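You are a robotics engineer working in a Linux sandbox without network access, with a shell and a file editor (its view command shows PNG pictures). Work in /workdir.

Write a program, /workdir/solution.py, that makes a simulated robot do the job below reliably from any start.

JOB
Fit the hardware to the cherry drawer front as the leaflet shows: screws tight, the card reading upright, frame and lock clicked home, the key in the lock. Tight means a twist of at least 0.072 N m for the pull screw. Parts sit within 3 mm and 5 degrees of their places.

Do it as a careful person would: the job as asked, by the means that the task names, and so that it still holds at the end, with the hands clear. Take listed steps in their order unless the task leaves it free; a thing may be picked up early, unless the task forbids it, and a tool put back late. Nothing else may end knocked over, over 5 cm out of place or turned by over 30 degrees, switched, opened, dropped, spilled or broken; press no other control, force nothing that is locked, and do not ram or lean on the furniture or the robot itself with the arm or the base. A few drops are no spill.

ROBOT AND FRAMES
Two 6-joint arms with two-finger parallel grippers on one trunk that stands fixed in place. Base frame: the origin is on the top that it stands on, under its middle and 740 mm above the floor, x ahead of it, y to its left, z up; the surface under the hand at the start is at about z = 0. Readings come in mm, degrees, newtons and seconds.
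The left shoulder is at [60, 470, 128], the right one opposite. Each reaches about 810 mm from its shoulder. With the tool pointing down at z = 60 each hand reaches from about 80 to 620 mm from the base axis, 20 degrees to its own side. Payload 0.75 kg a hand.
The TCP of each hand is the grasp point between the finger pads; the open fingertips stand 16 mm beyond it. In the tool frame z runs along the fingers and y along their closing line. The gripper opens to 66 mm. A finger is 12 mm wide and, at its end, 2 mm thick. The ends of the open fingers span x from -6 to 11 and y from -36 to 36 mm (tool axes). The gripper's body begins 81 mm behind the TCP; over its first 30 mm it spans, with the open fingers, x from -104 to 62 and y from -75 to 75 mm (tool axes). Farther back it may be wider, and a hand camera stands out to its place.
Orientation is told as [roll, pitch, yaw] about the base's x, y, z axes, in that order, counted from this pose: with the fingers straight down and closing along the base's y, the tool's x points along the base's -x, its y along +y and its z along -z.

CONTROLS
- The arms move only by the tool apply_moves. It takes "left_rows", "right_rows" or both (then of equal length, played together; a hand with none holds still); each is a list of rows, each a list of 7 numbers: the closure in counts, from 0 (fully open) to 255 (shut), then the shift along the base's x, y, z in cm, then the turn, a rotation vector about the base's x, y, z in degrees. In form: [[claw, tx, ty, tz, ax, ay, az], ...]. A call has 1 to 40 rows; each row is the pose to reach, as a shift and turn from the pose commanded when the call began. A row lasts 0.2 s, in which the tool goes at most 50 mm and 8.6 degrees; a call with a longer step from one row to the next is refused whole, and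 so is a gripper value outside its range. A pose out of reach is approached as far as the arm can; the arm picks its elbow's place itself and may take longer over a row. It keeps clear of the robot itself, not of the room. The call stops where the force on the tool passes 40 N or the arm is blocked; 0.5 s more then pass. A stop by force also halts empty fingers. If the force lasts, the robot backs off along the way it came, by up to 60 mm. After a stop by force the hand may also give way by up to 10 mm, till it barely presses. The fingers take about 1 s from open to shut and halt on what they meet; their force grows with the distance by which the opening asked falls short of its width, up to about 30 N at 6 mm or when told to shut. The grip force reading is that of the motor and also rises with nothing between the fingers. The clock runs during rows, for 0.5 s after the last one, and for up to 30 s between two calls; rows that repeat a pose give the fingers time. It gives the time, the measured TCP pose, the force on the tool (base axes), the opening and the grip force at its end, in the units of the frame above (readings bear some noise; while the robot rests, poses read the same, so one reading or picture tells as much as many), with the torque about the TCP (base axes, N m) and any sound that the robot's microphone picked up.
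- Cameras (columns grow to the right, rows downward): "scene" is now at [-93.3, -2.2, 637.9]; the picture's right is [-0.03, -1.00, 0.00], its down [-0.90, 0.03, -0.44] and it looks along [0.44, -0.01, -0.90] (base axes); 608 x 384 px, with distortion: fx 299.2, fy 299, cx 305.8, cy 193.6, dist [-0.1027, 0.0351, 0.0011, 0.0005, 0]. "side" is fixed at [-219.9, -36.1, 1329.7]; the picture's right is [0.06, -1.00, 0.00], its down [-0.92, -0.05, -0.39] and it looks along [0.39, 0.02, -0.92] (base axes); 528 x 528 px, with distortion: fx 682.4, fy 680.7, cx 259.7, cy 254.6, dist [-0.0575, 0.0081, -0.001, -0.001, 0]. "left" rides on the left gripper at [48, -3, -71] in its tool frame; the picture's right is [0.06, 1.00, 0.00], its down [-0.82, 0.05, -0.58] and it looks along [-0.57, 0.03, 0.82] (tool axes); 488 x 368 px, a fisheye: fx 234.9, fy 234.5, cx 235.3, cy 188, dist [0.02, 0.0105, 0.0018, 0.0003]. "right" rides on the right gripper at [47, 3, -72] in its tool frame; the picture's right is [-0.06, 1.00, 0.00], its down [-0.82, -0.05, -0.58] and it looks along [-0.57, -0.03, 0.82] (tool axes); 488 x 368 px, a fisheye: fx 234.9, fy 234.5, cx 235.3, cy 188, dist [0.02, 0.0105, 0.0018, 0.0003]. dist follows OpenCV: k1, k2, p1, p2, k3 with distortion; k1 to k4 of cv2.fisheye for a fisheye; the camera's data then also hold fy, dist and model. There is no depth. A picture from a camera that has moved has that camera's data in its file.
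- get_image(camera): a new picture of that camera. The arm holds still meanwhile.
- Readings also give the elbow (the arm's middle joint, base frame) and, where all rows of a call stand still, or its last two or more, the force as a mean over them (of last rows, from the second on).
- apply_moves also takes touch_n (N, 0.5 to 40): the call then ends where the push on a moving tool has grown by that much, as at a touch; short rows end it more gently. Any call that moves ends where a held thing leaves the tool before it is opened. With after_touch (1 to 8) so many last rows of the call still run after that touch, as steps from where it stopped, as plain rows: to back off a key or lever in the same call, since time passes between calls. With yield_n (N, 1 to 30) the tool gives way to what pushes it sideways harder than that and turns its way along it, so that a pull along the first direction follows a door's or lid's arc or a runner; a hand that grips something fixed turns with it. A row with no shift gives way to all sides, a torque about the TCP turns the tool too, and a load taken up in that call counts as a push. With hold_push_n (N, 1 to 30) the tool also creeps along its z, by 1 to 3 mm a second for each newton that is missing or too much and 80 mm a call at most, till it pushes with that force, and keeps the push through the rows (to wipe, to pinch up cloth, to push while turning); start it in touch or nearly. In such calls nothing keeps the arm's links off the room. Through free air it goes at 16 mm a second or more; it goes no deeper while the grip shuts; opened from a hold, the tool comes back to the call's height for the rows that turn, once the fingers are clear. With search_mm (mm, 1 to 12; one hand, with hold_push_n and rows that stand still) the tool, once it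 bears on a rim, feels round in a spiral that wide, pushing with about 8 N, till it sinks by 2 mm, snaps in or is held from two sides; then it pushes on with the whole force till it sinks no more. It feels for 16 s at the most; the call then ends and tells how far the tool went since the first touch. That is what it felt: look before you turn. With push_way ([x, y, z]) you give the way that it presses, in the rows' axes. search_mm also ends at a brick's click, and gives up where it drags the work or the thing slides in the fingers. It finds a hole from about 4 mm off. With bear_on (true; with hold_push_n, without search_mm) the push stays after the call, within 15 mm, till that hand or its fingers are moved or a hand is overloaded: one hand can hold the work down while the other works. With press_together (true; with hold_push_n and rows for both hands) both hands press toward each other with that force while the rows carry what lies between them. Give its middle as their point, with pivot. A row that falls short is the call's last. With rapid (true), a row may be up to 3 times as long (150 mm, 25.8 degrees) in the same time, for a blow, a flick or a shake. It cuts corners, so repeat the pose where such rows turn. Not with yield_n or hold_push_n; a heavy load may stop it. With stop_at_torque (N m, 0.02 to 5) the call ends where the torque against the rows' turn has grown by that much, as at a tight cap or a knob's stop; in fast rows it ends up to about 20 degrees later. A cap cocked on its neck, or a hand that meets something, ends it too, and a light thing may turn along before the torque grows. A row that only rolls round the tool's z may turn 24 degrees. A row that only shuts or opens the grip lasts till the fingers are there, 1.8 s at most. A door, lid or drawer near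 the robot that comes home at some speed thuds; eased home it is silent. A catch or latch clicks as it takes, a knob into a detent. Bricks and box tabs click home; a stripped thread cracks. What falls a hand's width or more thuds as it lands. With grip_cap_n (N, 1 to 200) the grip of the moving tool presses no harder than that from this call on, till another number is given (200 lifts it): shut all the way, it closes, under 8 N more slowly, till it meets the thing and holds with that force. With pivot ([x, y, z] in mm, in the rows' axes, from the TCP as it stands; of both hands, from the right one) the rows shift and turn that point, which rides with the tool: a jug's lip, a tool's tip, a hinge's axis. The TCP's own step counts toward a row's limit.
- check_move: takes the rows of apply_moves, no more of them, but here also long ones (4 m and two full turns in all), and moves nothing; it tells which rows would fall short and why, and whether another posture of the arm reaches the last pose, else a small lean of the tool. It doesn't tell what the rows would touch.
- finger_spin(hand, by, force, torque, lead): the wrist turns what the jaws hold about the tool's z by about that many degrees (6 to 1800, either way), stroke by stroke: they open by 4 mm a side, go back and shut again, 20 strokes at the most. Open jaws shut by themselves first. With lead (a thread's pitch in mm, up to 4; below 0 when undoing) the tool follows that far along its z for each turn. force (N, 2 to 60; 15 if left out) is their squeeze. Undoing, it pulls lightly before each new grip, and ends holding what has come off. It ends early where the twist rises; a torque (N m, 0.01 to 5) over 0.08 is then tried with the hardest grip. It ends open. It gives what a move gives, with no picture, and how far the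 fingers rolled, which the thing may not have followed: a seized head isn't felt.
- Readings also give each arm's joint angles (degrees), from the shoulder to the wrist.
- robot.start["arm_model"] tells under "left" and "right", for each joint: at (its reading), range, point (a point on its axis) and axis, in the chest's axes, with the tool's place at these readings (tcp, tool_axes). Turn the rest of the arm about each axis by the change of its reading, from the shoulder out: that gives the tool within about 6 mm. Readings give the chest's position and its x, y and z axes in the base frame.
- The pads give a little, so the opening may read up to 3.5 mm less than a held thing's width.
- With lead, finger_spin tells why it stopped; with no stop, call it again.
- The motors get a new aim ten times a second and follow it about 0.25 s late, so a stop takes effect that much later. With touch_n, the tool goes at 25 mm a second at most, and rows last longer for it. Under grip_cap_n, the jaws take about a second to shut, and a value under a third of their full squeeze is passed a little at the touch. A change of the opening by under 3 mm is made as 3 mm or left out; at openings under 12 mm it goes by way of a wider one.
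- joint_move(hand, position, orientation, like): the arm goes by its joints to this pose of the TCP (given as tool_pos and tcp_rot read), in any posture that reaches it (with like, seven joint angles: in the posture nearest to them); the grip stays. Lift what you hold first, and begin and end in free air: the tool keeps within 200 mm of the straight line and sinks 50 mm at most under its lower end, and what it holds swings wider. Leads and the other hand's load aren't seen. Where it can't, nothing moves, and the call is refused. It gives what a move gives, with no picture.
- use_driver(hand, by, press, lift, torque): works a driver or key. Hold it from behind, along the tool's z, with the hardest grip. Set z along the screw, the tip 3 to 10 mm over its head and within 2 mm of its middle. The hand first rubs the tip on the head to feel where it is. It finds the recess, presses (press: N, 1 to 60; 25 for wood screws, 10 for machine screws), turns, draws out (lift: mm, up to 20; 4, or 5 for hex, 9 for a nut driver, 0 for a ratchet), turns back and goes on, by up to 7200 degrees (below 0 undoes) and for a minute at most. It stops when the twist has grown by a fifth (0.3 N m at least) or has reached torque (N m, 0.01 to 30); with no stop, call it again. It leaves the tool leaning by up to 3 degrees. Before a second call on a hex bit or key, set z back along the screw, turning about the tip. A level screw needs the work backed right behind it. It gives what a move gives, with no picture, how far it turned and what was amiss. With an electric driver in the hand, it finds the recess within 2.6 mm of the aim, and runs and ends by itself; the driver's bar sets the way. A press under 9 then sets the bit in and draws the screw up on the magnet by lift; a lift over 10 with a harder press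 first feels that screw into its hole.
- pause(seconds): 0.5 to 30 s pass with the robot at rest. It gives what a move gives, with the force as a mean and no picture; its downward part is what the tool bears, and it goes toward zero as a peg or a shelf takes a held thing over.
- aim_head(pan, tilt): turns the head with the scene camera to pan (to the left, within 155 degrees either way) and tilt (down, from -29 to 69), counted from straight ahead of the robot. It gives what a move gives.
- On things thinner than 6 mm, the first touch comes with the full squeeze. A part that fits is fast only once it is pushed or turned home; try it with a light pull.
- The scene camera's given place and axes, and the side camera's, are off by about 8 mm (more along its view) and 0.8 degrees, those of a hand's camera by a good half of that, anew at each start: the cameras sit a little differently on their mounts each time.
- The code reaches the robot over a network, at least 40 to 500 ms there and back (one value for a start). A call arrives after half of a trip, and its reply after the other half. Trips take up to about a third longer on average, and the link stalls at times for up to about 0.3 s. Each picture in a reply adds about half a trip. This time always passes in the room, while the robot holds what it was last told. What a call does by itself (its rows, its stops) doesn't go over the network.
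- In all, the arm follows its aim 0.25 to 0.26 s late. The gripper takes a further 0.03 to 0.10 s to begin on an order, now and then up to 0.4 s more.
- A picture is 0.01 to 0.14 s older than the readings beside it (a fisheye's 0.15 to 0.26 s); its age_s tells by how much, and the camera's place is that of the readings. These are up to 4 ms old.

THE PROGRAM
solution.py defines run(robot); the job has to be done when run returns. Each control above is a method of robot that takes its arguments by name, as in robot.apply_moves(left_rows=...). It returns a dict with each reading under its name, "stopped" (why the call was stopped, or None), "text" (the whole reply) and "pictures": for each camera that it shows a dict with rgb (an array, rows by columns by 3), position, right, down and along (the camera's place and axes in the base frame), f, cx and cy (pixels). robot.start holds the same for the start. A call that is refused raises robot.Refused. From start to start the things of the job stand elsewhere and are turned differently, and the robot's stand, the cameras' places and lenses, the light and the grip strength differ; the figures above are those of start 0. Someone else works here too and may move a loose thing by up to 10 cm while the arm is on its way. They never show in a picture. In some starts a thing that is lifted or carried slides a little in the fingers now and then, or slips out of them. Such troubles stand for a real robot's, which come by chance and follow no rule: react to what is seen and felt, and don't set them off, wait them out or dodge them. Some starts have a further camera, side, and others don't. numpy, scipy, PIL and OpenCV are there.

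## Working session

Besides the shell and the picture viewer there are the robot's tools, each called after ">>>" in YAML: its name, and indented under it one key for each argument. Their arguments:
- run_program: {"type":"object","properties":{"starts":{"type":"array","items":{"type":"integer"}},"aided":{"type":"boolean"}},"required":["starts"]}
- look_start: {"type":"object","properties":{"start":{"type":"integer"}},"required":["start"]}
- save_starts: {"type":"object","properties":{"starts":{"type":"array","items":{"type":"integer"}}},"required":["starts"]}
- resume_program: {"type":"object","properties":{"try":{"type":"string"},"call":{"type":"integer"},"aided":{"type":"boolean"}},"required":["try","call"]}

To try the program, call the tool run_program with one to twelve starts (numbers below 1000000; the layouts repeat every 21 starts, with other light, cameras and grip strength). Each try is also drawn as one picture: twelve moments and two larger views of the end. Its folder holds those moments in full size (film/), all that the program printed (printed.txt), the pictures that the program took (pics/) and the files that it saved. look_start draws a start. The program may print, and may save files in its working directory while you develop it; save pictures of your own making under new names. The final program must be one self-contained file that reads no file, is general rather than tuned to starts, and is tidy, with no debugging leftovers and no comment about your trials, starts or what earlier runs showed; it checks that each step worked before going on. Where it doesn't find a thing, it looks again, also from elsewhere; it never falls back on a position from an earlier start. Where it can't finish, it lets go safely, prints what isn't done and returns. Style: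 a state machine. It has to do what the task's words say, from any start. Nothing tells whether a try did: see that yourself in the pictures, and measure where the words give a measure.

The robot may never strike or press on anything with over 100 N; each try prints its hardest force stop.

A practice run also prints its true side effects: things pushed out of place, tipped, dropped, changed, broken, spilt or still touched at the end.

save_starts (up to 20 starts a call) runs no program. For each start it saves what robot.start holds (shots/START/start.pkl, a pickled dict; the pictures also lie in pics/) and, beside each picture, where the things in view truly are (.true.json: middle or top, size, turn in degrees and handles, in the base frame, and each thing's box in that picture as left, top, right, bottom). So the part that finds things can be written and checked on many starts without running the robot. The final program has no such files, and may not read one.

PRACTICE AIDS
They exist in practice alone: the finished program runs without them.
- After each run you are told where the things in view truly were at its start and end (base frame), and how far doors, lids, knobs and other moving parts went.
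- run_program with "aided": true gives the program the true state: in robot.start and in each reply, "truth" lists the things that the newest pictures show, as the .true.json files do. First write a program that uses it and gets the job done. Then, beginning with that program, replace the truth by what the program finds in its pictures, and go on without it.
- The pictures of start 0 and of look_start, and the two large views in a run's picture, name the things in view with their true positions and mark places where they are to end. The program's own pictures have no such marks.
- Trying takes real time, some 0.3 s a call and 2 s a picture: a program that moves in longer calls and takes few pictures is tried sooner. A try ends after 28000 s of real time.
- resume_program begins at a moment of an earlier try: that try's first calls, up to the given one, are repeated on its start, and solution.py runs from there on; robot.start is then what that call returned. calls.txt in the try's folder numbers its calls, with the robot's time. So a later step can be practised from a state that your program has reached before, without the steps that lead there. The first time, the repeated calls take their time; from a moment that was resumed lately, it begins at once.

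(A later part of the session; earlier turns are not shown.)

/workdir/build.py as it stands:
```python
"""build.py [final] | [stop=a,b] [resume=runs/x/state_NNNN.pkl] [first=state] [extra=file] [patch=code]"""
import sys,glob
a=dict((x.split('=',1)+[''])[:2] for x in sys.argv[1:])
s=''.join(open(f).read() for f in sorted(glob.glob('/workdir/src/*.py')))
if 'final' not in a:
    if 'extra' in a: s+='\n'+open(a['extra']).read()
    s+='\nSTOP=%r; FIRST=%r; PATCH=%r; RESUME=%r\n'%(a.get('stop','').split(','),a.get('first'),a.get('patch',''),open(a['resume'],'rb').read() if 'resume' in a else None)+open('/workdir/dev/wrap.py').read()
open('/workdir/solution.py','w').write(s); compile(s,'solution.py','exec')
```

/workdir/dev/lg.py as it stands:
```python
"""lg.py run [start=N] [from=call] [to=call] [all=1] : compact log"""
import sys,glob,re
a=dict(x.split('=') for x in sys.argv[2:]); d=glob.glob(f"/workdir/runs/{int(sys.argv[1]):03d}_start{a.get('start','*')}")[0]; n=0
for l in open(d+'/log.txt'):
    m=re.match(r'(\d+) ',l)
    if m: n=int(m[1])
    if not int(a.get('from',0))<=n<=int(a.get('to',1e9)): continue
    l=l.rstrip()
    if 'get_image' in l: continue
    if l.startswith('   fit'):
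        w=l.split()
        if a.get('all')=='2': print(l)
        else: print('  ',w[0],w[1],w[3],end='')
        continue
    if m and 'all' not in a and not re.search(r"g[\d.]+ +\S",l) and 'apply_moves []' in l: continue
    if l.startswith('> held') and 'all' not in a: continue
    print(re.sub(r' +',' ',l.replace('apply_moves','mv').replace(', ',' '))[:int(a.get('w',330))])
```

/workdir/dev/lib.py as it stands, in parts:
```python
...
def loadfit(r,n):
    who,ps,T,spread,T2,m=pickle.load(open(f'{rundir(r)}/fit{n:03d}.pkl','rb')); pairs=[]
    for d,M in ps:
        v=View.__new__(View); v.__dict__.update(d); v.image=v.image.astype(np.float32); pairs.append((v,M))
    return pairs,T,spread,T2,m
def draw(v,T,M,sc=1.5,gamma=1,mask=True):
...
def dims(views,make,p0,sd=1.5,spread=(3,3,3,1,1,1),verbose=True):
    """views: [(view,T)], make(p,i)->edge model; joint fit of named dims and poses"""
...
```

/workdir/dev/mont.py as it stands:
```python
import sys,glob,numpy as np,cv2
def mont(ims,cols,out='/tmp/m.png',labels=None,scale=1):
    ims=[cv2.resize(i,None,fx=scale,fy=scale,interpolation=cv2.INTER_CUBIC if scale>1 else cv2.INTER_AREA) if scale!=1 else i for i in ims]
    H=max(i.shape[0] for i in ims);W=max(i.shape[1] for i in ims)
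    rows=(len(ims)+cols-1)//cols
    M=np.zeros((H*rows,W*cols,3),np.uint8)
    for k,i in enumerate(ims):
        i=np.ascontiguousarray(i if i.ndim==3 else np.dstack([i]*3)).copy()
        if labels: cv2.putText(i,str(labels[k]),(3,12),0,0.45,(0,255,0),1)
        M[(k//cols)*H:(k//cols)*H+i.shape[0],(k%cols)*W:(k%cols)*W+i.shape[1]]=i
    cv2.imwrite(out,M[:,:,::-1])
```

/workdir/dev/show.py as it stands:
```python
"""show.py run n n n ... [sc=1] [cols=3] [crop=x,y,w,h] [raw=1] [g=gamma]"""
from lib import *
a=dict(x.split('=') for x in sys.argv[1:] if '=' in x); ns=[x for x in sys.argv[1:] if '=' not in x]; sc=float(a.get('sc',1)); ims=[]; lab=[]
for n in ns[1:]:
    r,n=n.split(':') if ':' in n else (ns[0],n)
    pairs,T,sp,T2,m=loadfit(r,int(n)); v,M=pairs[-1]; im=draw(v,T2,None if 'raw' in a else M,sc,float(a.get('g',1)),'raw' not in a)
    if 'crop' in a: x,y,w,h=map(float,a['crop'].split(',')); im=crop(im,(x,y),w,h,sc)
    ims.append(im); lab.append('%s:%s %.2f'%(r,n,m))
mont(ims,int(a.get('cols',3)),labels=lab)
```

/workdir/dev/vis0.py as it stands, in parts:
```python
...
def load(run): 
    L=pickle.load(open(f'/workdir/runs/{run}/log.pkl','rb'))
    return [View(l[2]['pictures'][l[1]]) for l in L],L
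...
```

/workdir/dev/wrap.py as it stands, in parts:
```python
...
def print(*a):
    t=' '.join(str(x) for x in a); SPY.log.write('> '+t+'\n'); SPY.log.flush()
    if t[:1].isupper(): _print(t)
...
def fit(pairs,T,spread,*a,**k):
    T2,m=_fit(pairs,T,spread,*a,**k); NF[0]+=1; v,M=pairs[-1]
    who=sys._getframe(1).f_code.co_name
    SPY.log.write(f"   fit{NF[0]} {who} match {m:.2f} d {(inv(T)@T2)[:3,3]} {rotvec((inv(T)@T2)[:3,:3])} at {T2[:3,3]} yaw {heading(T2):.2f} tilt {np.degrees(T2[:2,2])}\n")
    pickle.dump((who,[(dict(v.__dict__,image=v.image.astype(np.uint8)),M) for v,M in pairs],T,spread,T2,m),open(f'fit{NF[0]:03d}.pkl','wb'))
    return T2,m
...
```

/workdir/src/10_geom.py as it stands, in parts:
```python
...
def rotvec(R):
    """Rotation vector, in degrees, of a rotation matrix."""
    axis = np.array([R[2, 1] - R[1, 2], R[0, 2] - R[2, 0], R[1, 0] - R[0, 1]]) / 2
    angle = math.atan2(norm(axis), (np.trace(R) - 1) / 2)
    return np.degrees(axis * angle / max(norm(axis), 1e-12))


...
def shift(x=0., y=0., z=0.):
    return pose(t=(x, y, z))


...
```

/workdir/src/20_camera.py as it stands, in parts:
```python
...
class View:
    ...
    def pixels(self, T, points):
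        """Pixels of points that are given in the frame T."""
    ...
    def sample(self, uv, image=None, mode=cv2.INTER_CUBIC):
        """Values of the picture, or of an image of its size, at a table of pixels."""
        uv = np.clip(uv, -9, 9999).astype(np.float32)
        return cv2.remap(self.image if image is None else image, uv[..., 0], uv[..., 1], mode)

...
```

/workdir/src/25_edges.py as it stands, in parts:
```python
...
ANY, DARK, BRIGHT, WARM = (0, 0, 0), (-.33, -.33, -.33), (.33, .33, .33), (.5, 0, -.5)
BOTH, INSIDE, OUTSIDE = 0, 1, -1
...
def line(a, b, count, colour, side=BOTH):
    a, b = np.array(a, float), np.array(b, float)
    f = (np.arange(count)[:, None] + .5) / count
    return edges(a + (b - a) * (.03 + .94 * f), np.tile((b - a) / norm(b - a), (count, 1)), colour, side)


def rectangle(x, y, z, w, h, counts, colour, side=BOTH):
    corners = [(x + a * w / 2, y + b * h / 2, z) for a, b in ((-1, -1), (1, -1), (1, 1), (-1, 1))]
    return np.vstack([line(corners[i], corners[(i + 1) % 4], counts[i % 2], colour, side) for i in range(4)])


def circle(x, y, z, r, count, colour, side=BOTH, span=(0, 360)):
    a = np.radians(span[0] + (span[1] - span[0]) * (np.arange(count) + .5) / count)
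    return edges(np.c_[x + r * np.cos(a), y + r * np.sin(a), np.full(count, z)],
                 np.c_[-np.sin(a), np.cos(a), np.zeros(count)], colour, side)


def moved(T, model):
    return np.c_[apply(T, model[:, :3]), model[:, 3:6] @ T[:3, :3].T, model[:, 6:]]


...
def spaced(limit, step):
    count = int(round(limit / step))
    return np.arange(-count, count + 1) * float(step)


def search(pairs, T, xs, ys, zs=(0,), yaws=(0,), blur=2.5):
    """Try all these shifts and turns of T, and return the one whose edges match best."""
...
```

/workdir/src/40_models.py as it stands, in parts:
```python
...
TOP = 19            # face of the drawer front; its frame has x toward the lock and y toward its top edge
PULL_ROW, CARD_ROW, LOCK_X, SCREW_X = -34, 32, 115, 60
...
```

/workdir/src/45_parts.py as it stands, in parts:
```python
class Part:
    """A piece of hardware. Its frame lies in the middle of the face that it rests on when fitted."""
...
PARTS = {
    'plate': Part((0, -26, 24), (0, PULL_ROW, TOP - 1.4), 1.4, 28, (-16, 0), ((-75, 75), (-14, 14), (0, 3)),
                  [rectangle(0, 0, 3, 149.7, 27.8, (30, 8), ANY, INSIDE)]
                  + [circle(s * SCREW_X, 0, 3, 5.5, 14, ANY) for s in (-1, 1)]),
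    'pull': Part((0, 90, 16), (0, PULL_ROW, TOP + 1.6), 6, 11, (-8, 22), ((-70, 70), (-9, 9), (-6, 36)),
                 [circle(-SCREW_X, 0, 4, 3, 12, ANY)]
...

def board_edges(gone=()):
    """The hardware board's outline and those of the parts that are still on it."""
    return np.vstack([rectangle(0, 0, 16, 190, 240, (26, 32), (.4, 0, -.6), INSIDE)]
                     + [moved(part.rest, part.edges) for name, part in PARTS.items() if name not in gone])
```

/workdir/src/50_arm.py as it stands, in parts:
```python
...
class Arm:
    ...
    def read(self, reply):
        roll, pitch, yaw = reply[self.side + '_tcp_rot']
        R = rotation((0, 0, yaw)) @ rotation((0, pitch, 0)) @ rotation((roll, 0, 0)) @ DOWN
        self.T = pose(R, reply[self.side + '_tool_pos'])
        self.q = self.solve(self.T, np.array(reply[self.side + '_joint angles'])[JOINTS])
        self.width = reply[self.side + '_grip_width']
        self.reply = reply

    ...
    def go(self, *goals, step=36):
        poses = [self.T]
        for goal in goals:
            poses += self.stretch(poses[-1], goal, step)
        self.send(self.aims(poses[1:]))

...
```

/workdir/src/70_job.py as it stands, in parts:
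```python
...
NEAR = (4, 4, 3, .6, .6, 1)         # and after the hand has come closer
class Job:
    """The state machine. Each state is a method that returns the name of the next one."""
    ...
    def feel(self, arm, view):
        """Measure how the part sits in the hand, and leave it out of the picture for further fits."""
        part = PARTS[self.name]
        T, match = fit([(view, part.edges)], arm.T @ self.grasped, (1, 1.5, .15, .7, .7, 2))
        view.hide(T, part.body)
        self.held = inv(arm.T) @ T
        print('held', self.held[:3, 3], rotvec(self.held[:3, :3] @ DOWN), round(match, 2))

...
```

View /tmp/m.png

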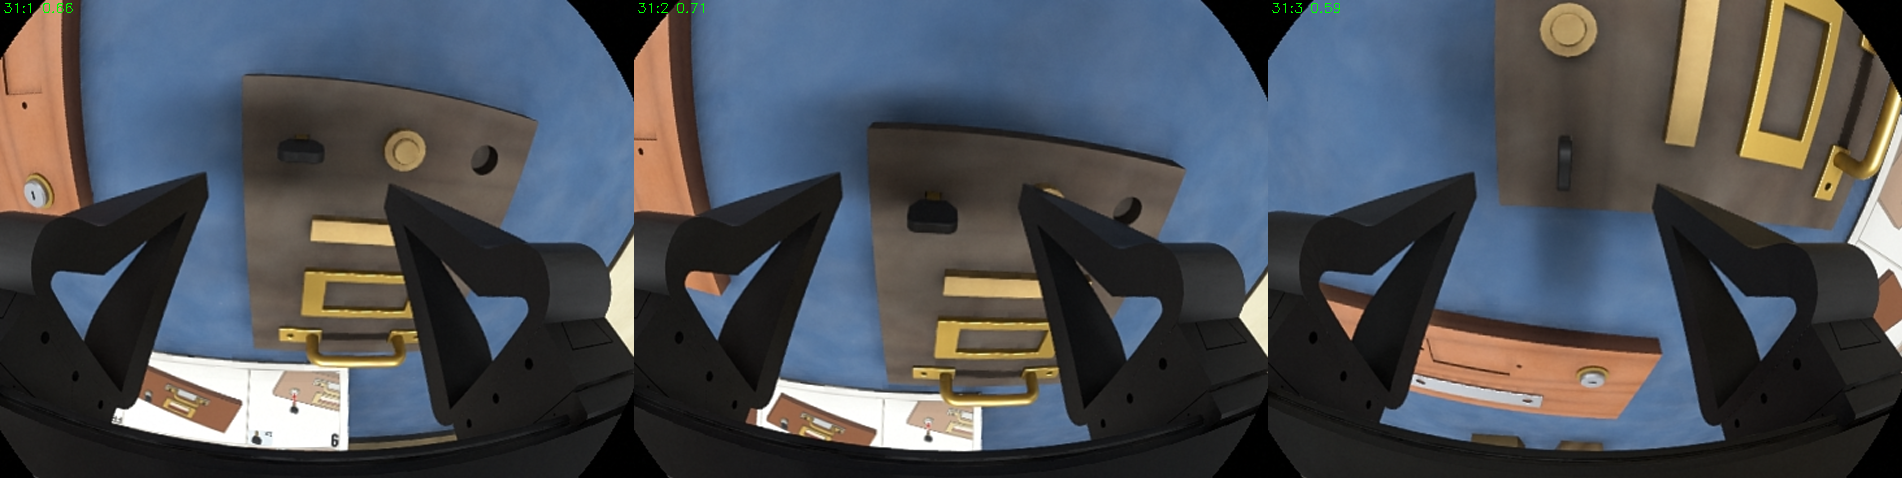

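```bash
cd /workdir; cat > /tmp/a.py <<'E'
import sys; sys.path.insert(0,'/workdir/dev')
from lib import *
pairs,T,sp,B,m=loadfit(31,6)
M=board_edges(['plate','ring','lock'])
for n in (5,6,8,9,10):
    v=loadfit(31,n)[0][0][0]
    T2,m=fit([(v,M if n<10 else board_edges(['plate','ring','lock','frame']))],B,NEAR); print(n,(inv(B)@T2)[:3,3],rotvec((inv(B)@T2)[:3,:3]),m)
# frame on board
views=[(loadfit(31,n)[0][0][0],loadfit(31,n)[3]) for n in (1,2,3,4,5,6)]+[(loadfit(31,8)[0][0][0],B)]
def make(p,i):
    parts=[rectangle(0,0,16,190,240,(26,32),(.4,0,-.6),INSIDE)]+[moved(PARTS[k].rest,PARTS[k].edges) for k in('pull',)]
    parts+=[rectangle(p['x'],35+p['y'],p['z'],p['w'],p['h'],(22,12),ANY,INSIDE),rectangle(p['x'],35+p['y'],p['zi'],p['wi'],p['hi'],(14,8),ANY,OUTSIDE)]
    parts+=[circle(-60,-85,16,p['r'],20,DARK),circle(0,-85,24,p['r2'],20,BRIGHT,INSIDE)]
    return np.vstack(parts)
p,Ts=dims(views,make,dict(x=0,y=0,z=22,w=103.4,h=47.6,zi=22,wi=71,hi=32.4,r=9.8,r2=13))
ims=[draw(v,T,make(p,0),1.3) for (v,_),T in zip(views,Ts)]
mont(ims[1:],3)
E
python3 /tmp/a.py
```

```text
5 [-0.62  0.8  -0.38] [-0.02  0.09  0.14] 0.9337016574585635
6 [-0.04  0.    0.  ] [-0.   -0.02 -0.02] 0.8271604938271605
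8 [ 0.45 -0.07 -0.06] [0.15 0.02 0.13] 0.8571428571428571
9 [ 0.51  0.36 -0.26] [ 0.13 -0.17  0.2 ] 0.7703703703703704
10 [-1.11  0.39  0.92] [0.08 0.19 0.07] 0.7872340425531915
{'x': '0.41±0.05', 'y': '0.04±0.05', 'z': '21.34±0.12', 'w': '103.30±0.11', 'h': '47.71±0.07', 'zi': '24.44±0.32', 'wi': '73.41±0.12', 'hi': '33.13±0.28', 'r': '10.47±0.04', 'r2': '12.62±0.06'} med 0.14
```

View /tmp/m.png

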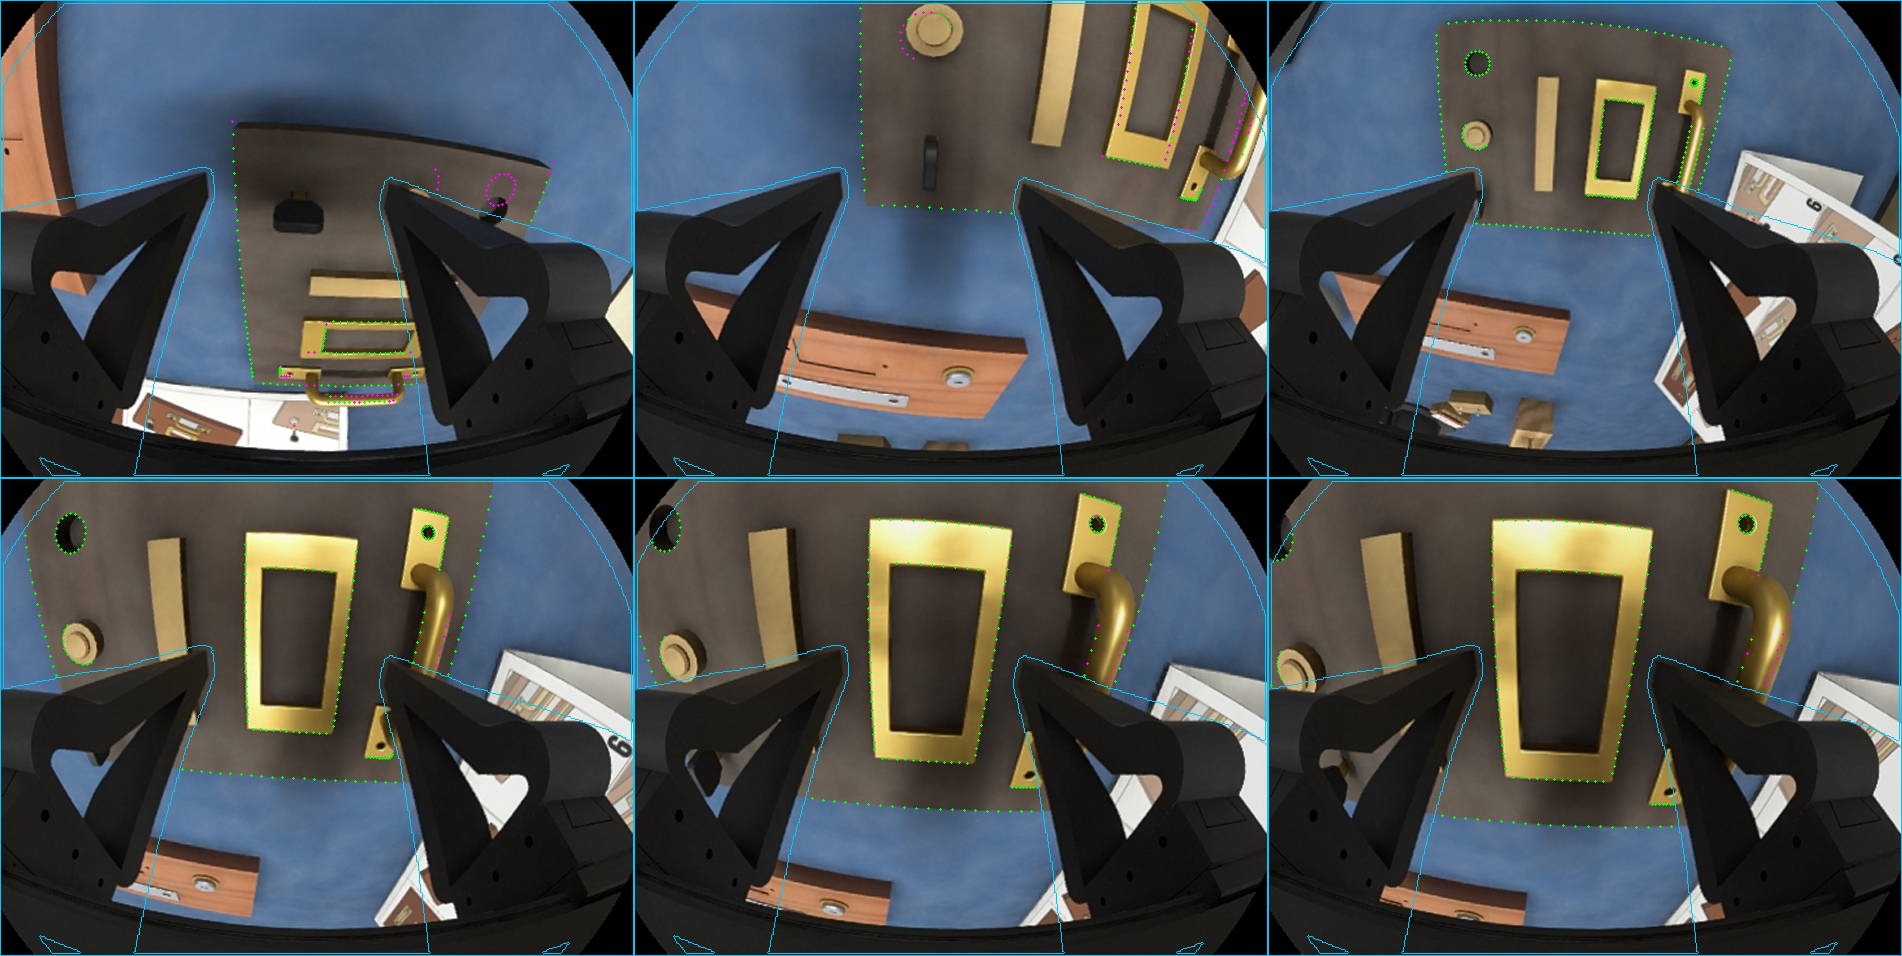

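```bash
cd /workdir; cat > /tmp/a.py <<'E'
import sys; sys.path.insert(0,'/workdir/dev')
from lib import *
B=loadfit(31,6)[3]
views=[(loadfit(r,n)[0][0][0],loadfit(r,n)[3]) for r,n in ((31,4),(31,5),(31,6),(30,69),(30,70),(30,71),(30,29),(30,30),(30,2),(30,3))]+[(loadfit(31,8)[0][0][0],B)]
def make(p,i):
    parts=[rectangle(0,0,16,p['bw'],p['bh'],(26,32),(.4,0,-.6),INSIDE)]+[moved(shift(p['px'],90+p['py'],16+p['pz']),PARTS['pull'].edges)]
    parts+=[rectangle(p['x'],35+p['y'],p['z'],p['w'],p['h'],(22,12),ANY,INSIDE),rectangle(p['x'],35+p['y'],p['zi'],p['wi'],p['hi'],(14,8),ANY,OUTSIDE)]
    return np.vstack(parts)
p,Ts=dims(views,make,dict(bw=190,bh=240,px=0,py=0,pz=0,x=0,y=0,z=22,w=103.4,h=47.6,zi=22,wi=71,hi=32.4),sd=.5)
# key views
ims=[]
M=board_edges(['plate','ring','lock'])
for n in (1,2,3):
    pairs,T,sp,T2,m=loadfit(31,n); v=pairs[0][0]
    T0=search([(v,M)],B,spaced(12,1.5),spaced(12,1.5),spaced(6,3),yaws=spaced(2,1),blur=2)
    T2,m=fit([(v,M)],T0,(6,6,6,2,2,2)); print(m,(inv(B)@T2)[:3,3])
    if n<3:
        X,Z=np.meshgrid(np.arange(40,80,.1),np.arange(55,10,-.1))
        uv=v.pixels(T2,np.stack([X,np.full(X.shape,-85-3.),Z],-1)); im=np.clip(v.sample(uv)*2,0,255).astype(np.uint8)
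    else:
        X,Z=np.meshgrid(np.arange(40,80,.1),np.arange(-105,-60,.1))
        uv=v.pixels(T2,np.stack([X,Z,np.full(X.shape,47.)],-1)); im=np.clip(v.sample(uv)*2,0,255).astype(np.uint8)
    im[::50,::4]=(0,255,0); im[::4,::50]=(0,255,0); ims.append(im)
mont(ims,3)
E
python3 /tmp/a.py
```

```text
{'bw': '189.97±0.19', 'bh': '239.96±0.24', 'px': '0.18±0.08', 'py': '-0.15±0.10', 'pz': '0.14±0.11', 'x': '0.28±0.08', 'y': '-0.12±0.08', 'z': '22.21±0.13', 'w': '102.58±0.13', 'h': '47.40±0.07', 'zi': '22.15±0.21', 'wi': '72.05±0.12', 'hi': '32.51±0.19'} med 0.1
0.88 [-6.87  2.6   2.05]
0.782051282051282 [-7.15  2.45  2.42]
0.9298245614035088 [-4.4  -0.49  2.74]
```

View /tmp/m.png

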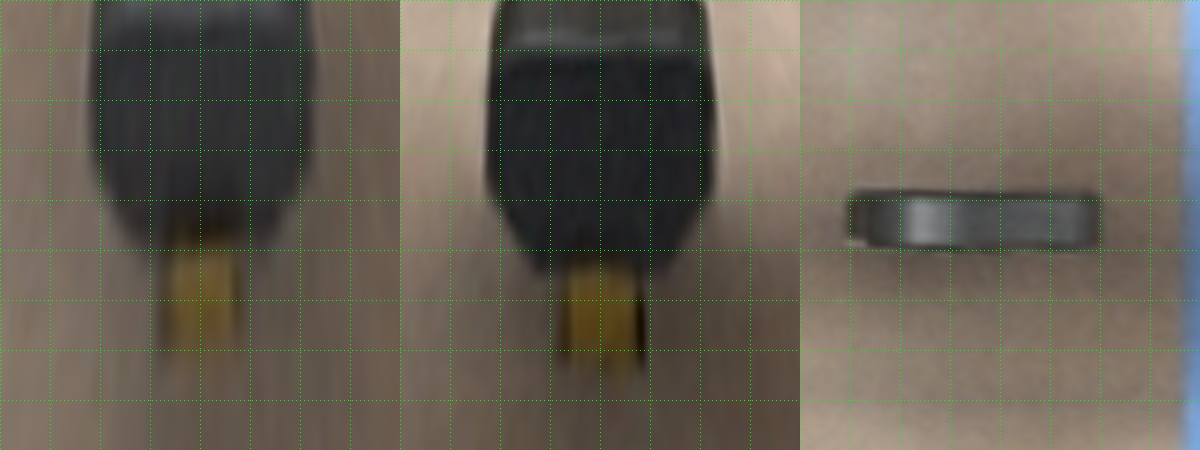

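```bash
cd /workdir
python3 - <<'E'
p='/workdir/src/45_parts.py'; s=open(p).read()
i=s.index("    'frame'"); j=s.index("    'ring'")
s=s[:i]+"""    'frame': Part((0, 35, 16), (0, CARD_ROW, TOP), 7, 48, (0, 1.2), ((-52, 52), (-24, 24), (-7, 6)),
                  [rectangle(0, 0, 6, 102.7, 47.4, (22, 12), ANY, INSIDE),
                   rectangle(0, 0, 6, 72, 32.4, (14, 8), ANY, OUTSIDE)]),
"""+s[j:]
j=s.index("}\n\n\ndef board")
s=s[:j]+"""    'key': Part((60, -85, 3), (LOCK_X, CARD_ROW, TOP + 8.5 - 18), 18, 6, (0, 27), ((-4, 4), (-1.5, 1.5), (0, 30)),
                [line((-3.5, -1, 0), (-3.5, -1, 12), 8, ANY), line((-3.5, 1, 12), (-3.5, 1, 0), 8, ANY),
                 line((-3.5, .5, 0), (-3.5, -.5, 0), 4, ANY)]),
"""+s[j:]
s=s.replace("if name not in gone])","if name not in (*gone, 'key')])")
open(p,'w').write(s)
E
cat > /tmp/x.py <<'E'
Job.next=lambda s:'done'
def _up(s):
    s.left.go(shift(z=60)@s.left.T); s.name='key'; return 'take'
Job.up=_up
E
python3 build.py resume=runs/031_start0/state_0250.pkl first=up extra=/tmp/x.py
```

```text
(no output)
```

>>> resume_program:
  try: "031_start0"
  call: 250

```text
start 0: the program ran to its end; ended at 380 s after 48 calls; force stops 0; side effects: none; picture: runs/032_start0/film.png
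truly, at the start (base frame, mm): cherry drawer front middle [232.0, -15.0, 10.0], turned -83.0 degrees; pull backplate middle [387.0, 289.0, 26.0], turned -88.0 degrees; drawer pull middle [503.0, 293.0, 31.0], turned -88.0 degrees; label card middle [183.0, -358.0, 31.0], turned -52.0 degrees; lock ring middle [328.0, 288.0, 26.0], turned -88.0 degrees; drawer key middle [331.0, 228.0, 25.0], turned -88.0 degrees; pull screw middle [234.0, -257.0, 32.0], turned -78.0 degrees; pull screw middle [273.0, -249.0, 32.0], turned -78.0 degrees; card frame middle [448.0, 291.0, 16.0], turned -88.0 degrees; drawer lock middle [326.0, 348.0, 16.0], turned -88.0 degrees; hardware board middle [413.0, 290.0, 14.0], turned -88.0 degrees; electric cross screwdriver middle [382.0, -285.0, 159.0], turned -99.0 degrees; way bar (green end pushed in: it drives in; red: o middle [377.0, -284.0, 108.0], slid to 5.0 (shut -5.0, open 5.0); electric cross screwdriver shaft middle [383.0, -285.0, 55.0], turned to -0.0 degrees (shut 0.0, open 360.0); screw block middle [253.0, -253.0, 15.0], turned -78.0 degrees; cross screwdriver middle [370.0, -367.0, 101.0], turned -99.0 degrees
truly, at the end (base frame, mm): cherry drawer front middle [254.0, 3.0, 10.0], turned -5.0 degrees; pull backplate middle [250.0, -31.0, 21.0], turned -5.0 degrees; drawer pull middle [502.0, 293.0, 31.0], turned -88.0 degrees; label card middle [183.0, -358.0, 31.0], turned -52.0 degrees; lock ring middle [372.0, 24.0, 20.0], turned -6.0 degrees; drawer key middle [371.0, 23.0, 31.0], turned -5.0 degrees; pull screw middle [234.0, -257.0, 32.0], turned -78.0 degrees; pull screw middle [273.0, -249.0, 32.0], turned -78.0 degrees; card frame middle [257.0, 34.0, 19.0], turned -5.0 degrees; drawer lock middle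 [371.0, 23.0, 16.0], turned -6.0 degrees; cross screwdriver middle [370.0, -367.0, 101.0], turned -99.0 degrees; electric cross screwdriver middle [382.0, -285.0, 159.0], turned -99.0 degrees; hardware board middle [412.0, 291.0, 14.0], turned -88.0 degrees; way bar (green end pushed in: it drives in; red: o middle [377.0, -284.0, 108.0], slid to 5.0 (shut -5.0, open 5.0); screw block middle [253.0, -253.0, 15.0], turned -78.0 degrees; drawer front leaflet middle [682.0, 98.0, 133.0], turned -86.0 degrees
truly, parts that move: way bar (green end pushed in: it drives in; red: o slides from -5 (shut) to 5 (open) mm: 5 at the start, 5 to 5 on the way, 5 at the end; electric cross screwdriver shaft turns from 0 (shut) to 360 (open) degrees: -0 at the start, -0 to -0 on the way, -0 at the end
```

```bash
cd /workdir; python3 dev/lg.py 32 all=1 w=200 | sed 's/^ *fit[0-9]* feel [0-9.]*//' | cut -c1-230;  python3 dev/show.py 32 5 6 7 8 10 12 14 16 18 20 22 24 sc=3 cols=6 crop=240,160,100,150 raw=1
```

```text
251 329.4 pause [('seconds' 0.5)]
252 330.4 pause [('seconds' 0.5)]
=== up after call 252 t=330.4
253 332.2 mv [] l [259.1 33.1 116.5] [0.3 -0.6 -3.3] F[2.8 -7.0 0.3] w38.1 g0.0
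=== take after call 253 t=332.2
254 336.8 mv [] l [412.1 309.4 193.0] [-2.8 -0.3 -86.4] F[1.9 -0.8 0.7] w66.0 g0.1
   fit1 locate 0.99256 339.6 mv [] l [335.3 226.1 88.6] [0.9 1.1 -86.0] F[5.4 -5.0 1.8] w24.5 g0.1
   fit2 locate 0.77258 341.9 mv [] l [329.6 224.5 56.6] [0.8 0.5 -86.2] F[2.4 -2.0 2.1] w24.5 g0.1
   fit3 locate 0.97   fit4 take 0.60260 343.7 mv [] l [328.9 223.6 46.1] [0.9 0.7 -86.2] F[-3.1 3.8 -2.2] w24.5 g0.0
261 344.9 mv [] l [328.8 223.7 46.9] [0.8 0.8 -86.2] F[1.5 -1.1 0.1] w24.5 g0.0
262 346.1 mv [] l [329.1 224.5 45.8] [0.9 0.8 -86.1] F[0.6 -1.9 -0.8] w24.5 g0.1
> grasp [ 0.27 -0.11 42.53] [0.02 0.16 0.28]
> held [ 0.16 0.09 42.53] [ 0.02 -0.16 0.28] 0.0
264 347.6 mv [] l [329.1 224.6 45.8] [0.9 0.8 -86.1] F[2.2 -2.5 -0.5] w4.9 g30.0
> held [ 0.06 0.08 42.53] [ 0.02 -0.16 0.28] 0.0
266 349.5 mv [] l [328.8 225.3 93.3] [0.5 1.0 -86.3] F[-4.4 3.0 -4.8] w4.9 g29.6
> held [-2.33 0.26 42.5 ] [ 0.03 -0.13 0.29] 0.25
=== carry after call 267 t=349.5
268 354.2 mv [] l [377.1 23.8 138.8] [2.9 -0.6 -2.8] F[1.9 -2.3 -0.2] w4.9 g29.5
> held [-1.12 2.26 42.51] [ 0.22 -0.16 0.52] 0.6
   fit9 locate 1.00> off [ 2.14 4.61 86.1 ] [ 2.69 0.06 -0.66]
270 356.3 mv [] l [372.2 21.9 79.5] [0.2 -0.5 -2.4] F[4.5 -8.5 -0.5] w4.9 g30.3
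> held [-0.05 1.98 42.53] [ 0.15 -0.17 0.53] 0.75
   fit11 locate 1.00> off [-3.26 0.18 26.85] [ 0.03 0.01 -0.04]
=== seat after call 271 t=356.3
272 357.8 mv [] l [376.3 21.9 84.5] [0.0 -0.7 -2.4] F[2.9 -4.0 0.8] w4.9 g30.2
> held [-1.22 2.27 42.51] [ 0.17 -0.16 0.54] 0.6
   fit13 locate 1.00> off [ 1.84 0.59 32.06] [-0.18 -0.29 -0.05]
274 359.5 mv [] l [375.2 22.5 73.7] [0.3 -0.5 -2.1] F[-4.0 5.0 -0.7] w4.9 g29.8
275 360.7 mv [] l [375.2 22.5 73.7] [0.3 -0.5 -2.1] F[7.1 -7.9 4.9] w4.9 g29.8
> held [ 1.11 0.39 42.53] [ 0. -0.17 0.3 ] 0.65
   fit15 locate 1.00> off [-1.44 -0.52 20.89] [0.23 0. 0.59]
277 362.0 mv [] l [375.1 22.7 71.2] [0.2 -0.5 -2.0] F[-0.4 1.7 -0.3] w4.9 g29.3
278 363.2 mv [] l [376.5 21.9 74.9] [0.0 -0.6 -2.1] F[-0.7 0.3 2.2] w4.9 g29.6
> held [ 2.33 1.37 42.55] [ 0.1 -0.19 0.38] 0.6
   fit17 locate 1.00> off [-1.49 -0.1 21.93] [-0.22 -0.12 0.55]
280 364.6 mv [] l [376.9 21.0 74.5] [-0.3 -0.8 -2.1] F[3.6 -6.9 9.8] w4.9 g30.1
281 365.8 mv [] l [377.1 20.8 74.5] [-0.4 -0.8 -2.2] F[2.0 -3.4 9.3] w4.9 g30.0
> held [-1.11 0.32 42.51] [ 0.02 -0.15 0.3 ] 0.35
   fit19 locate 1.00> off [ 3.12 -2.33 21.79] [-0.52 -0.33 0.52]
283 367.3 mv [] l [376.5 22.2 74.5] [-0.3 -0.7 -2.2] F[10.4 -14.7 6.2] w4.9 g29.6
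284 368.5 mv [] l [374.6 23.5 73.3] [0.1 -0.5 -2.2] F[4.5 -7.0 0.3] w4.9 g29.8
> held [-1.07 -0.15 42.51] [ 0.02 -0.15 0.25] 0.35
   fit21 locate 1.00> off [-0.11 -0.07 20.56] [-0.07 0.05 0.59]
286 370.0 mv [] l [374.6 23.6 68.7] [-0.1 -0.6 -2.2] F[2.3 -3.2 0.7] w4.9 g29.2
> held [-1.16 2.23 42.51] [ 0.2 -0.16 0.53] 0.6
   fit23 locate 1.00> off [-0.12 2.3 16.12] [-0.33 -0.04 0.31]
288 371.5 mv [] l [374.5 23.0 63.4] [-0.3 -0.8 -2.1] F[-4.8 8.0 1.1] w4.9 g30.0
> held [-1.12 2.21 42.51] [ 0.22 -0.16 0.51] 0.6
   fit25 locate 1.00> off [ 0.07 1.64 10.58] [-0.59 -0.29 0.47]
290 373.0 mv [] l [375.0 22.8 58.9] [-0.4 -1.0 -2.0] F[-3.0 6.4 5.2] w4.9 g30.4
> held [-1.16 2.27 42.51] [ 0.17 -0.16 0.53] 0.6
   fit27 locate 1.00> off [0.49 1.42 6.42] [-0.55 -0.48 0.55]
292 374.6 mv [] l [375.1 22.1 55.5] [-0.5 -1.1 -2.0] F[5.1 -4.9 14.2] w4.9 g29.9
> held [-1.11 2.35 42.51] [ 0.03 -0.15 0.52] 0.6
   fit29 locate 1.00> off [0.64 1.23 2.81] [-0.52 -0.62 0.7 ]
294 376.1 mv [] l [375.2 21.8 55.4] [-0.7 -1.3 -2.0] F[-11.0 20.3 14.8] w4.9 g30.3
> held [-1.22 2.56 42.51] [ 0.23 -0.17 0.57] 0.55
   fit31 locate 1.00> off [1.14 1.04 2.67] [-0.93 -0.82 0.63]
296 378.3 mv [] l [375.4 21.5 55.5] [-0.9 -1.4 -2.0] F[6.1 -10.0 2.4] w13.9 g0.0
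297 379.9 mv [] l [373.8 18.3 67.7] [-0.7 -1.3 -2.2] F[-9.2 12.4 0.2] w13.9 g0.2
   fit32 locate 1.00   fit33 inspect 0.90> lies [-6.11 -7.54 -0.03] [-0.05 -0. 0.02]
=== next after call 298 t=379.9
real 84 s
```

View /tmp/m.png

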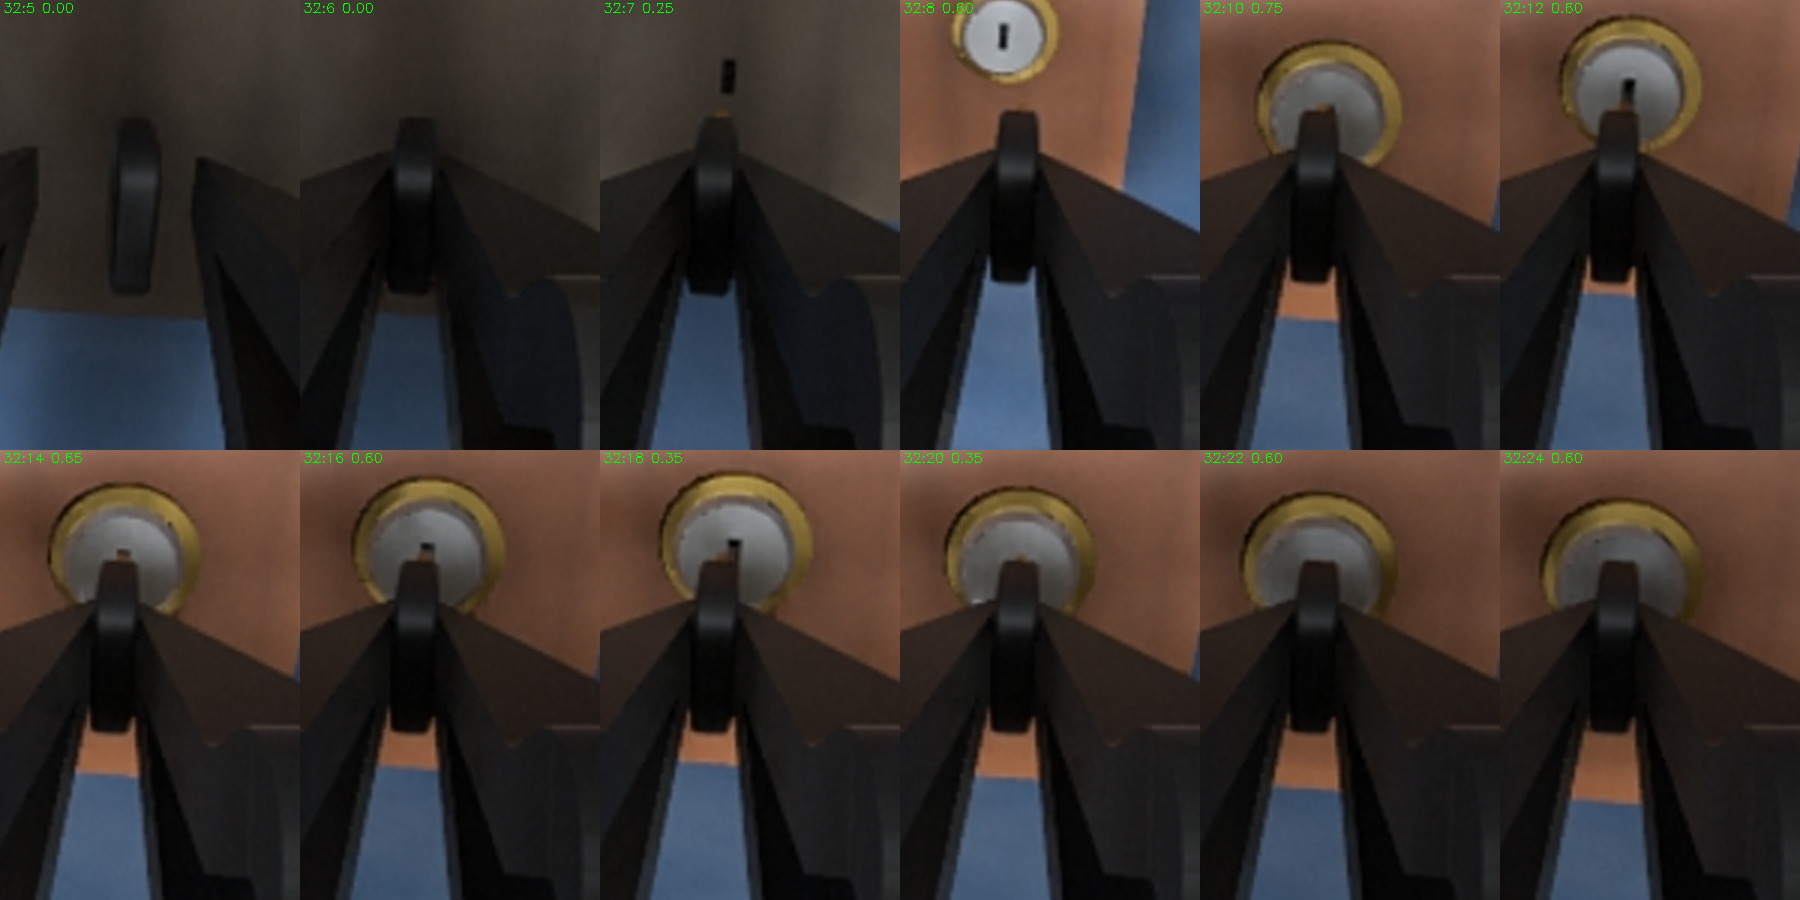

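```bash
cd /workdir
cat > /tmp/a.py <<'E'
import sys; sys.path.insert(0,'/workdir/dev')
from lib import *
L=pickle.load(open('runs/010_start0/log.pkl','rb'))
print(type(L),len(L),type(L[4]), [type(x) for x in L[4]] if isinstance(L[4],(list,tuple)) else L[4].keys())
s=pickle.load(open('shots/0/start.pkl','rb')); print(s['arm_model']['right']['range'])
E
python3 /tmp/a.py; ls runs/010_start0/pics | head -30; sed -n 1,35p dev/lay.py
```

```text
<class 'list'> 16 <class 'tuple'> [<class 'str'>, <class 'str'>, <class 'dict'>, <class 'dict'>]
[[-175.0, 175.0], [-104.0, 70.0], [0.0, 0.0], [2.0, 178.0], [-175.0, 175.0], [-105.0, 126.0], [-175.0, 175.0]]
000_left.json
000_left.png
000_right.json
000_right.png
000_scene.json
000_scene.png
000_side.json
000_side.png
009_scene.json
009_scene.png
011_scene.json
011_scene.png
019_left.json
019_left.png
023_left.json
023_left.png
029_right.json
029_right.png
032_right.json
032_right.png
036_right.json
036_right.png
039_right.json
039_right.png
043_right.json
043_right.png
049_right.json
049_right.png
053_right.json
053_right.png
import json,glob,numpy as np,cv2,sys
sys.path.insert(0,'/workdir/dev')
from mont import mont
def things(s):
    T={}
    for f in glob.glob(f'/workdir/shots/{s}/pics/*.true.json'):
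        for t in json.load(open(f))['things']:
            T.setdefault(t['name']+(str(t['centre']) if t['name']=='pull screw' else ''),t)
    return T
def R2(a): a=np.radians(a); return np.array([[np.cos(a),-np.sin(a)],[np.sin(a),np.cos(a)]])
def box(c,w,h,yaw): return np.array([[-w,-h],[w,-h],[w,h],[-w,h]])/2@R2(yaw).T+np.array(c[:2])
def layout(s):
    T=things(s); o={}
    for k,n in(('front','cherry drawer front'),('board','hardware board'),('sb','screw block'),('card','label card'),('drv','electric cross screwdriver'),('man','cross screwdriver')):
        if n in T: o[k]=np.array([*T[n]['centre'][:2],T[n]['yaw']])
    return o
if __name__=='__main__':
    ims=[]
    for s in range(20):
        o=layout(s); k=.32; im=np.full((225,300,3),40,np.uint8)
        px=lambda P:np.round(np.c_[150-np.atleast_2d(P)[:,1]*k,215-np.atleast_2d(P)[:,0]*k]).astype(np.int32)
        def poly(P,c): cv2.fillPoly(im,[px(P)],c)
        poly(box(o['front'],340,144,o['front'][2]),(200,110,70))
        if 'board' in o: poly(box(o['board'],190,240,o['board'][2]),(120,110,100))
        if 'sb' in o: poly(box(o['sb'],50,80,o['sb'][2]),(200,180,100))
        if 'card' in o: poly(box(o['card'],80,60,o['card'][2]),(255,255,255))
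        if 'drv' in o:
            poly(box(o['drv'][:2]+R2(o['drv'][2])@[42,0],190,70,o['drv'][2]),(230,200,150)); poly(box(o['drv'],42,42,o['drv'][2]),(255,0,0))
        f=o['front']; P=np.array([[60,-34],[-60,-34],[115,32],[0,-34]])@R2(f[2]).T+f[:2]
        for p in px(P[:3]): cv2.circle(im,tuple(map(int,p)),2,(0,0,0),-1)
        cv2.circle(im,tuple(map(int,px([0,0])[0])),int(60*k),(150,150,150),-1)
        cv2.circle(im,tuple(map(int,px([60,470])[0])),int(570*k),(0,255,0),1); cv2.circle(im,tuple(map(int,px([60,-470])[0])),int(520*k),(0,200,255),1)
        print(s,f,'screwsR',np.linalg.norm(P[:2]-[60,-470],axis=1).round(),'lockL/plateL',np.linalg.norm(P[2:]-[60,470],axis=1).round(),'sb',o.get('sb'))
        ims.append(im)
    mont(ims,5,labels=range(20))
```

```bash
cd /workdir; cat > /tmp/a.py <<'E'
import sys; sys.path.insert(0,'/workdir/dev')
from lib import *
L=pickle.load(open('runs/010_start0/log.pkl','rb'))
ns=[5,6,8,9,10,11,12,13,14,15]
for n in ns: print(n,L[n][0],L[n][1],L[n][3].get('right_tool_pos') or L[n][2].get('right_tool_pos'),L[n][3].get('right_tcp_rot') or L[n][2].get('right_tcp_rot'))
P=lambda n:(L[n][2] if 'rgb' in L[n][2] else L[n][3])
mont([np.array(P(n)['rgb']) for n in ns[1:]],3,labels=ns[1:])
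E
python3 /tmp/a.py
```

```text
5 screws right [246.0, -239.7, 89.3] [0.0, -0.1, -89.9]
6 screws right [245.2, -241.1, 87.9] [0.3, 0.3, 90.1]
8 card right [185.9, -350.1, 79.8] [0.0, -0.6, 128.1]
9 card right [189.0, -329.9, 109.6] [0.0, -0.3, -52.1]
10 card right [183.4, -359.1, 67.0] [0.0, 0.1, -51.9]
11 driver right [342.1, -284.3, 280.3] [0.1, 0.0, -9.2]
12 driver right [383.6, -284.5, 270.4] [0.3, -0.2, -8.8]
13 driver right [385.0, -263.5, 288.6] [-0.2, -0.6, -99.2]
14 driver right [380.9, -286.4, 262.8] [-0.2, -0.1, -98.8]
15 driver right [386.8, -281.8, 282.6] [1.1, 0.8, 81.2]Traceback (most recent call last):
  File "/tmp/a.py", line 7, in <module>
    mont([np.array(P(n)['rgb']) for n in ns[1:]],3,labels=ns[1:])
                   ~~~~^^^^^^^
KeyError: 'rgb'
```

View /tmp/m.png

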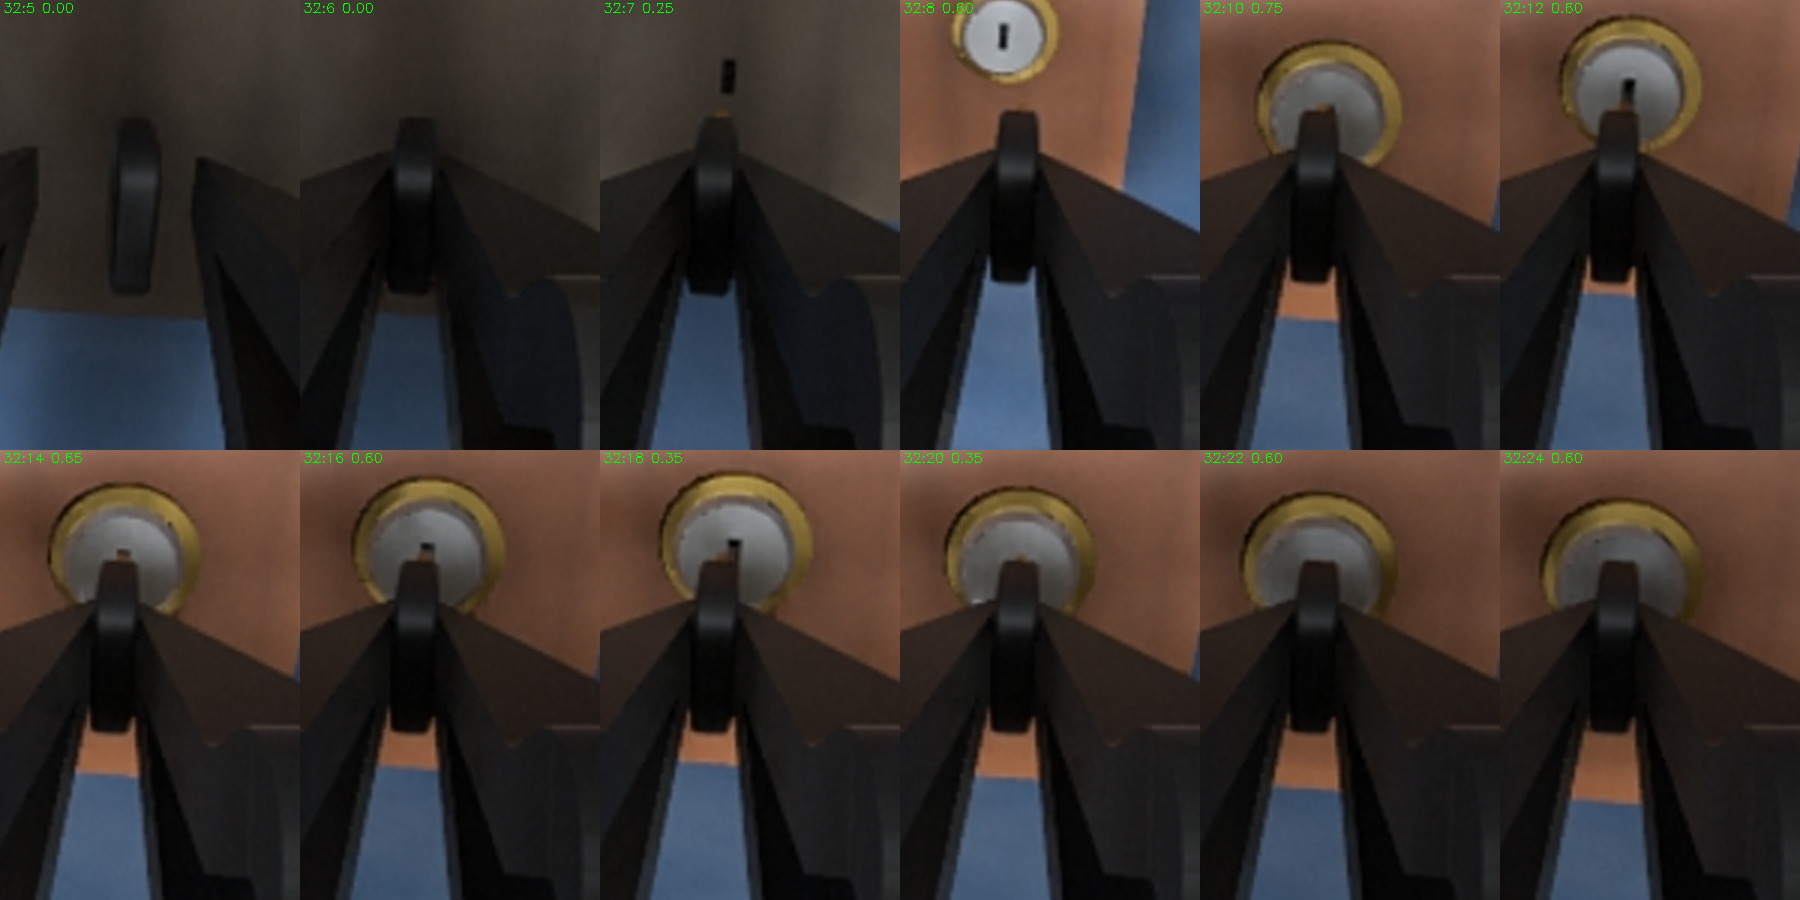

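```bash
cd /workdir; cat > /tmp/a.py <<'E'
import sys; sys.path.insert(0,'/workdir/dev')
from lib import *
from PIL import Image
fs=sorted(glob.glob('runs/010_start0/pics/*_right.png'))[1:]
print(len(fs))
ns=[1,4,5,6,7,8,9,10,11]
mont([np.array(Image.open(fs[n]).convert('RGB')) for n in ns],3,labels=[n+4 for n in ns])
E
python3 /tmp/a.py && echo ok
```

```text
12
ok
```

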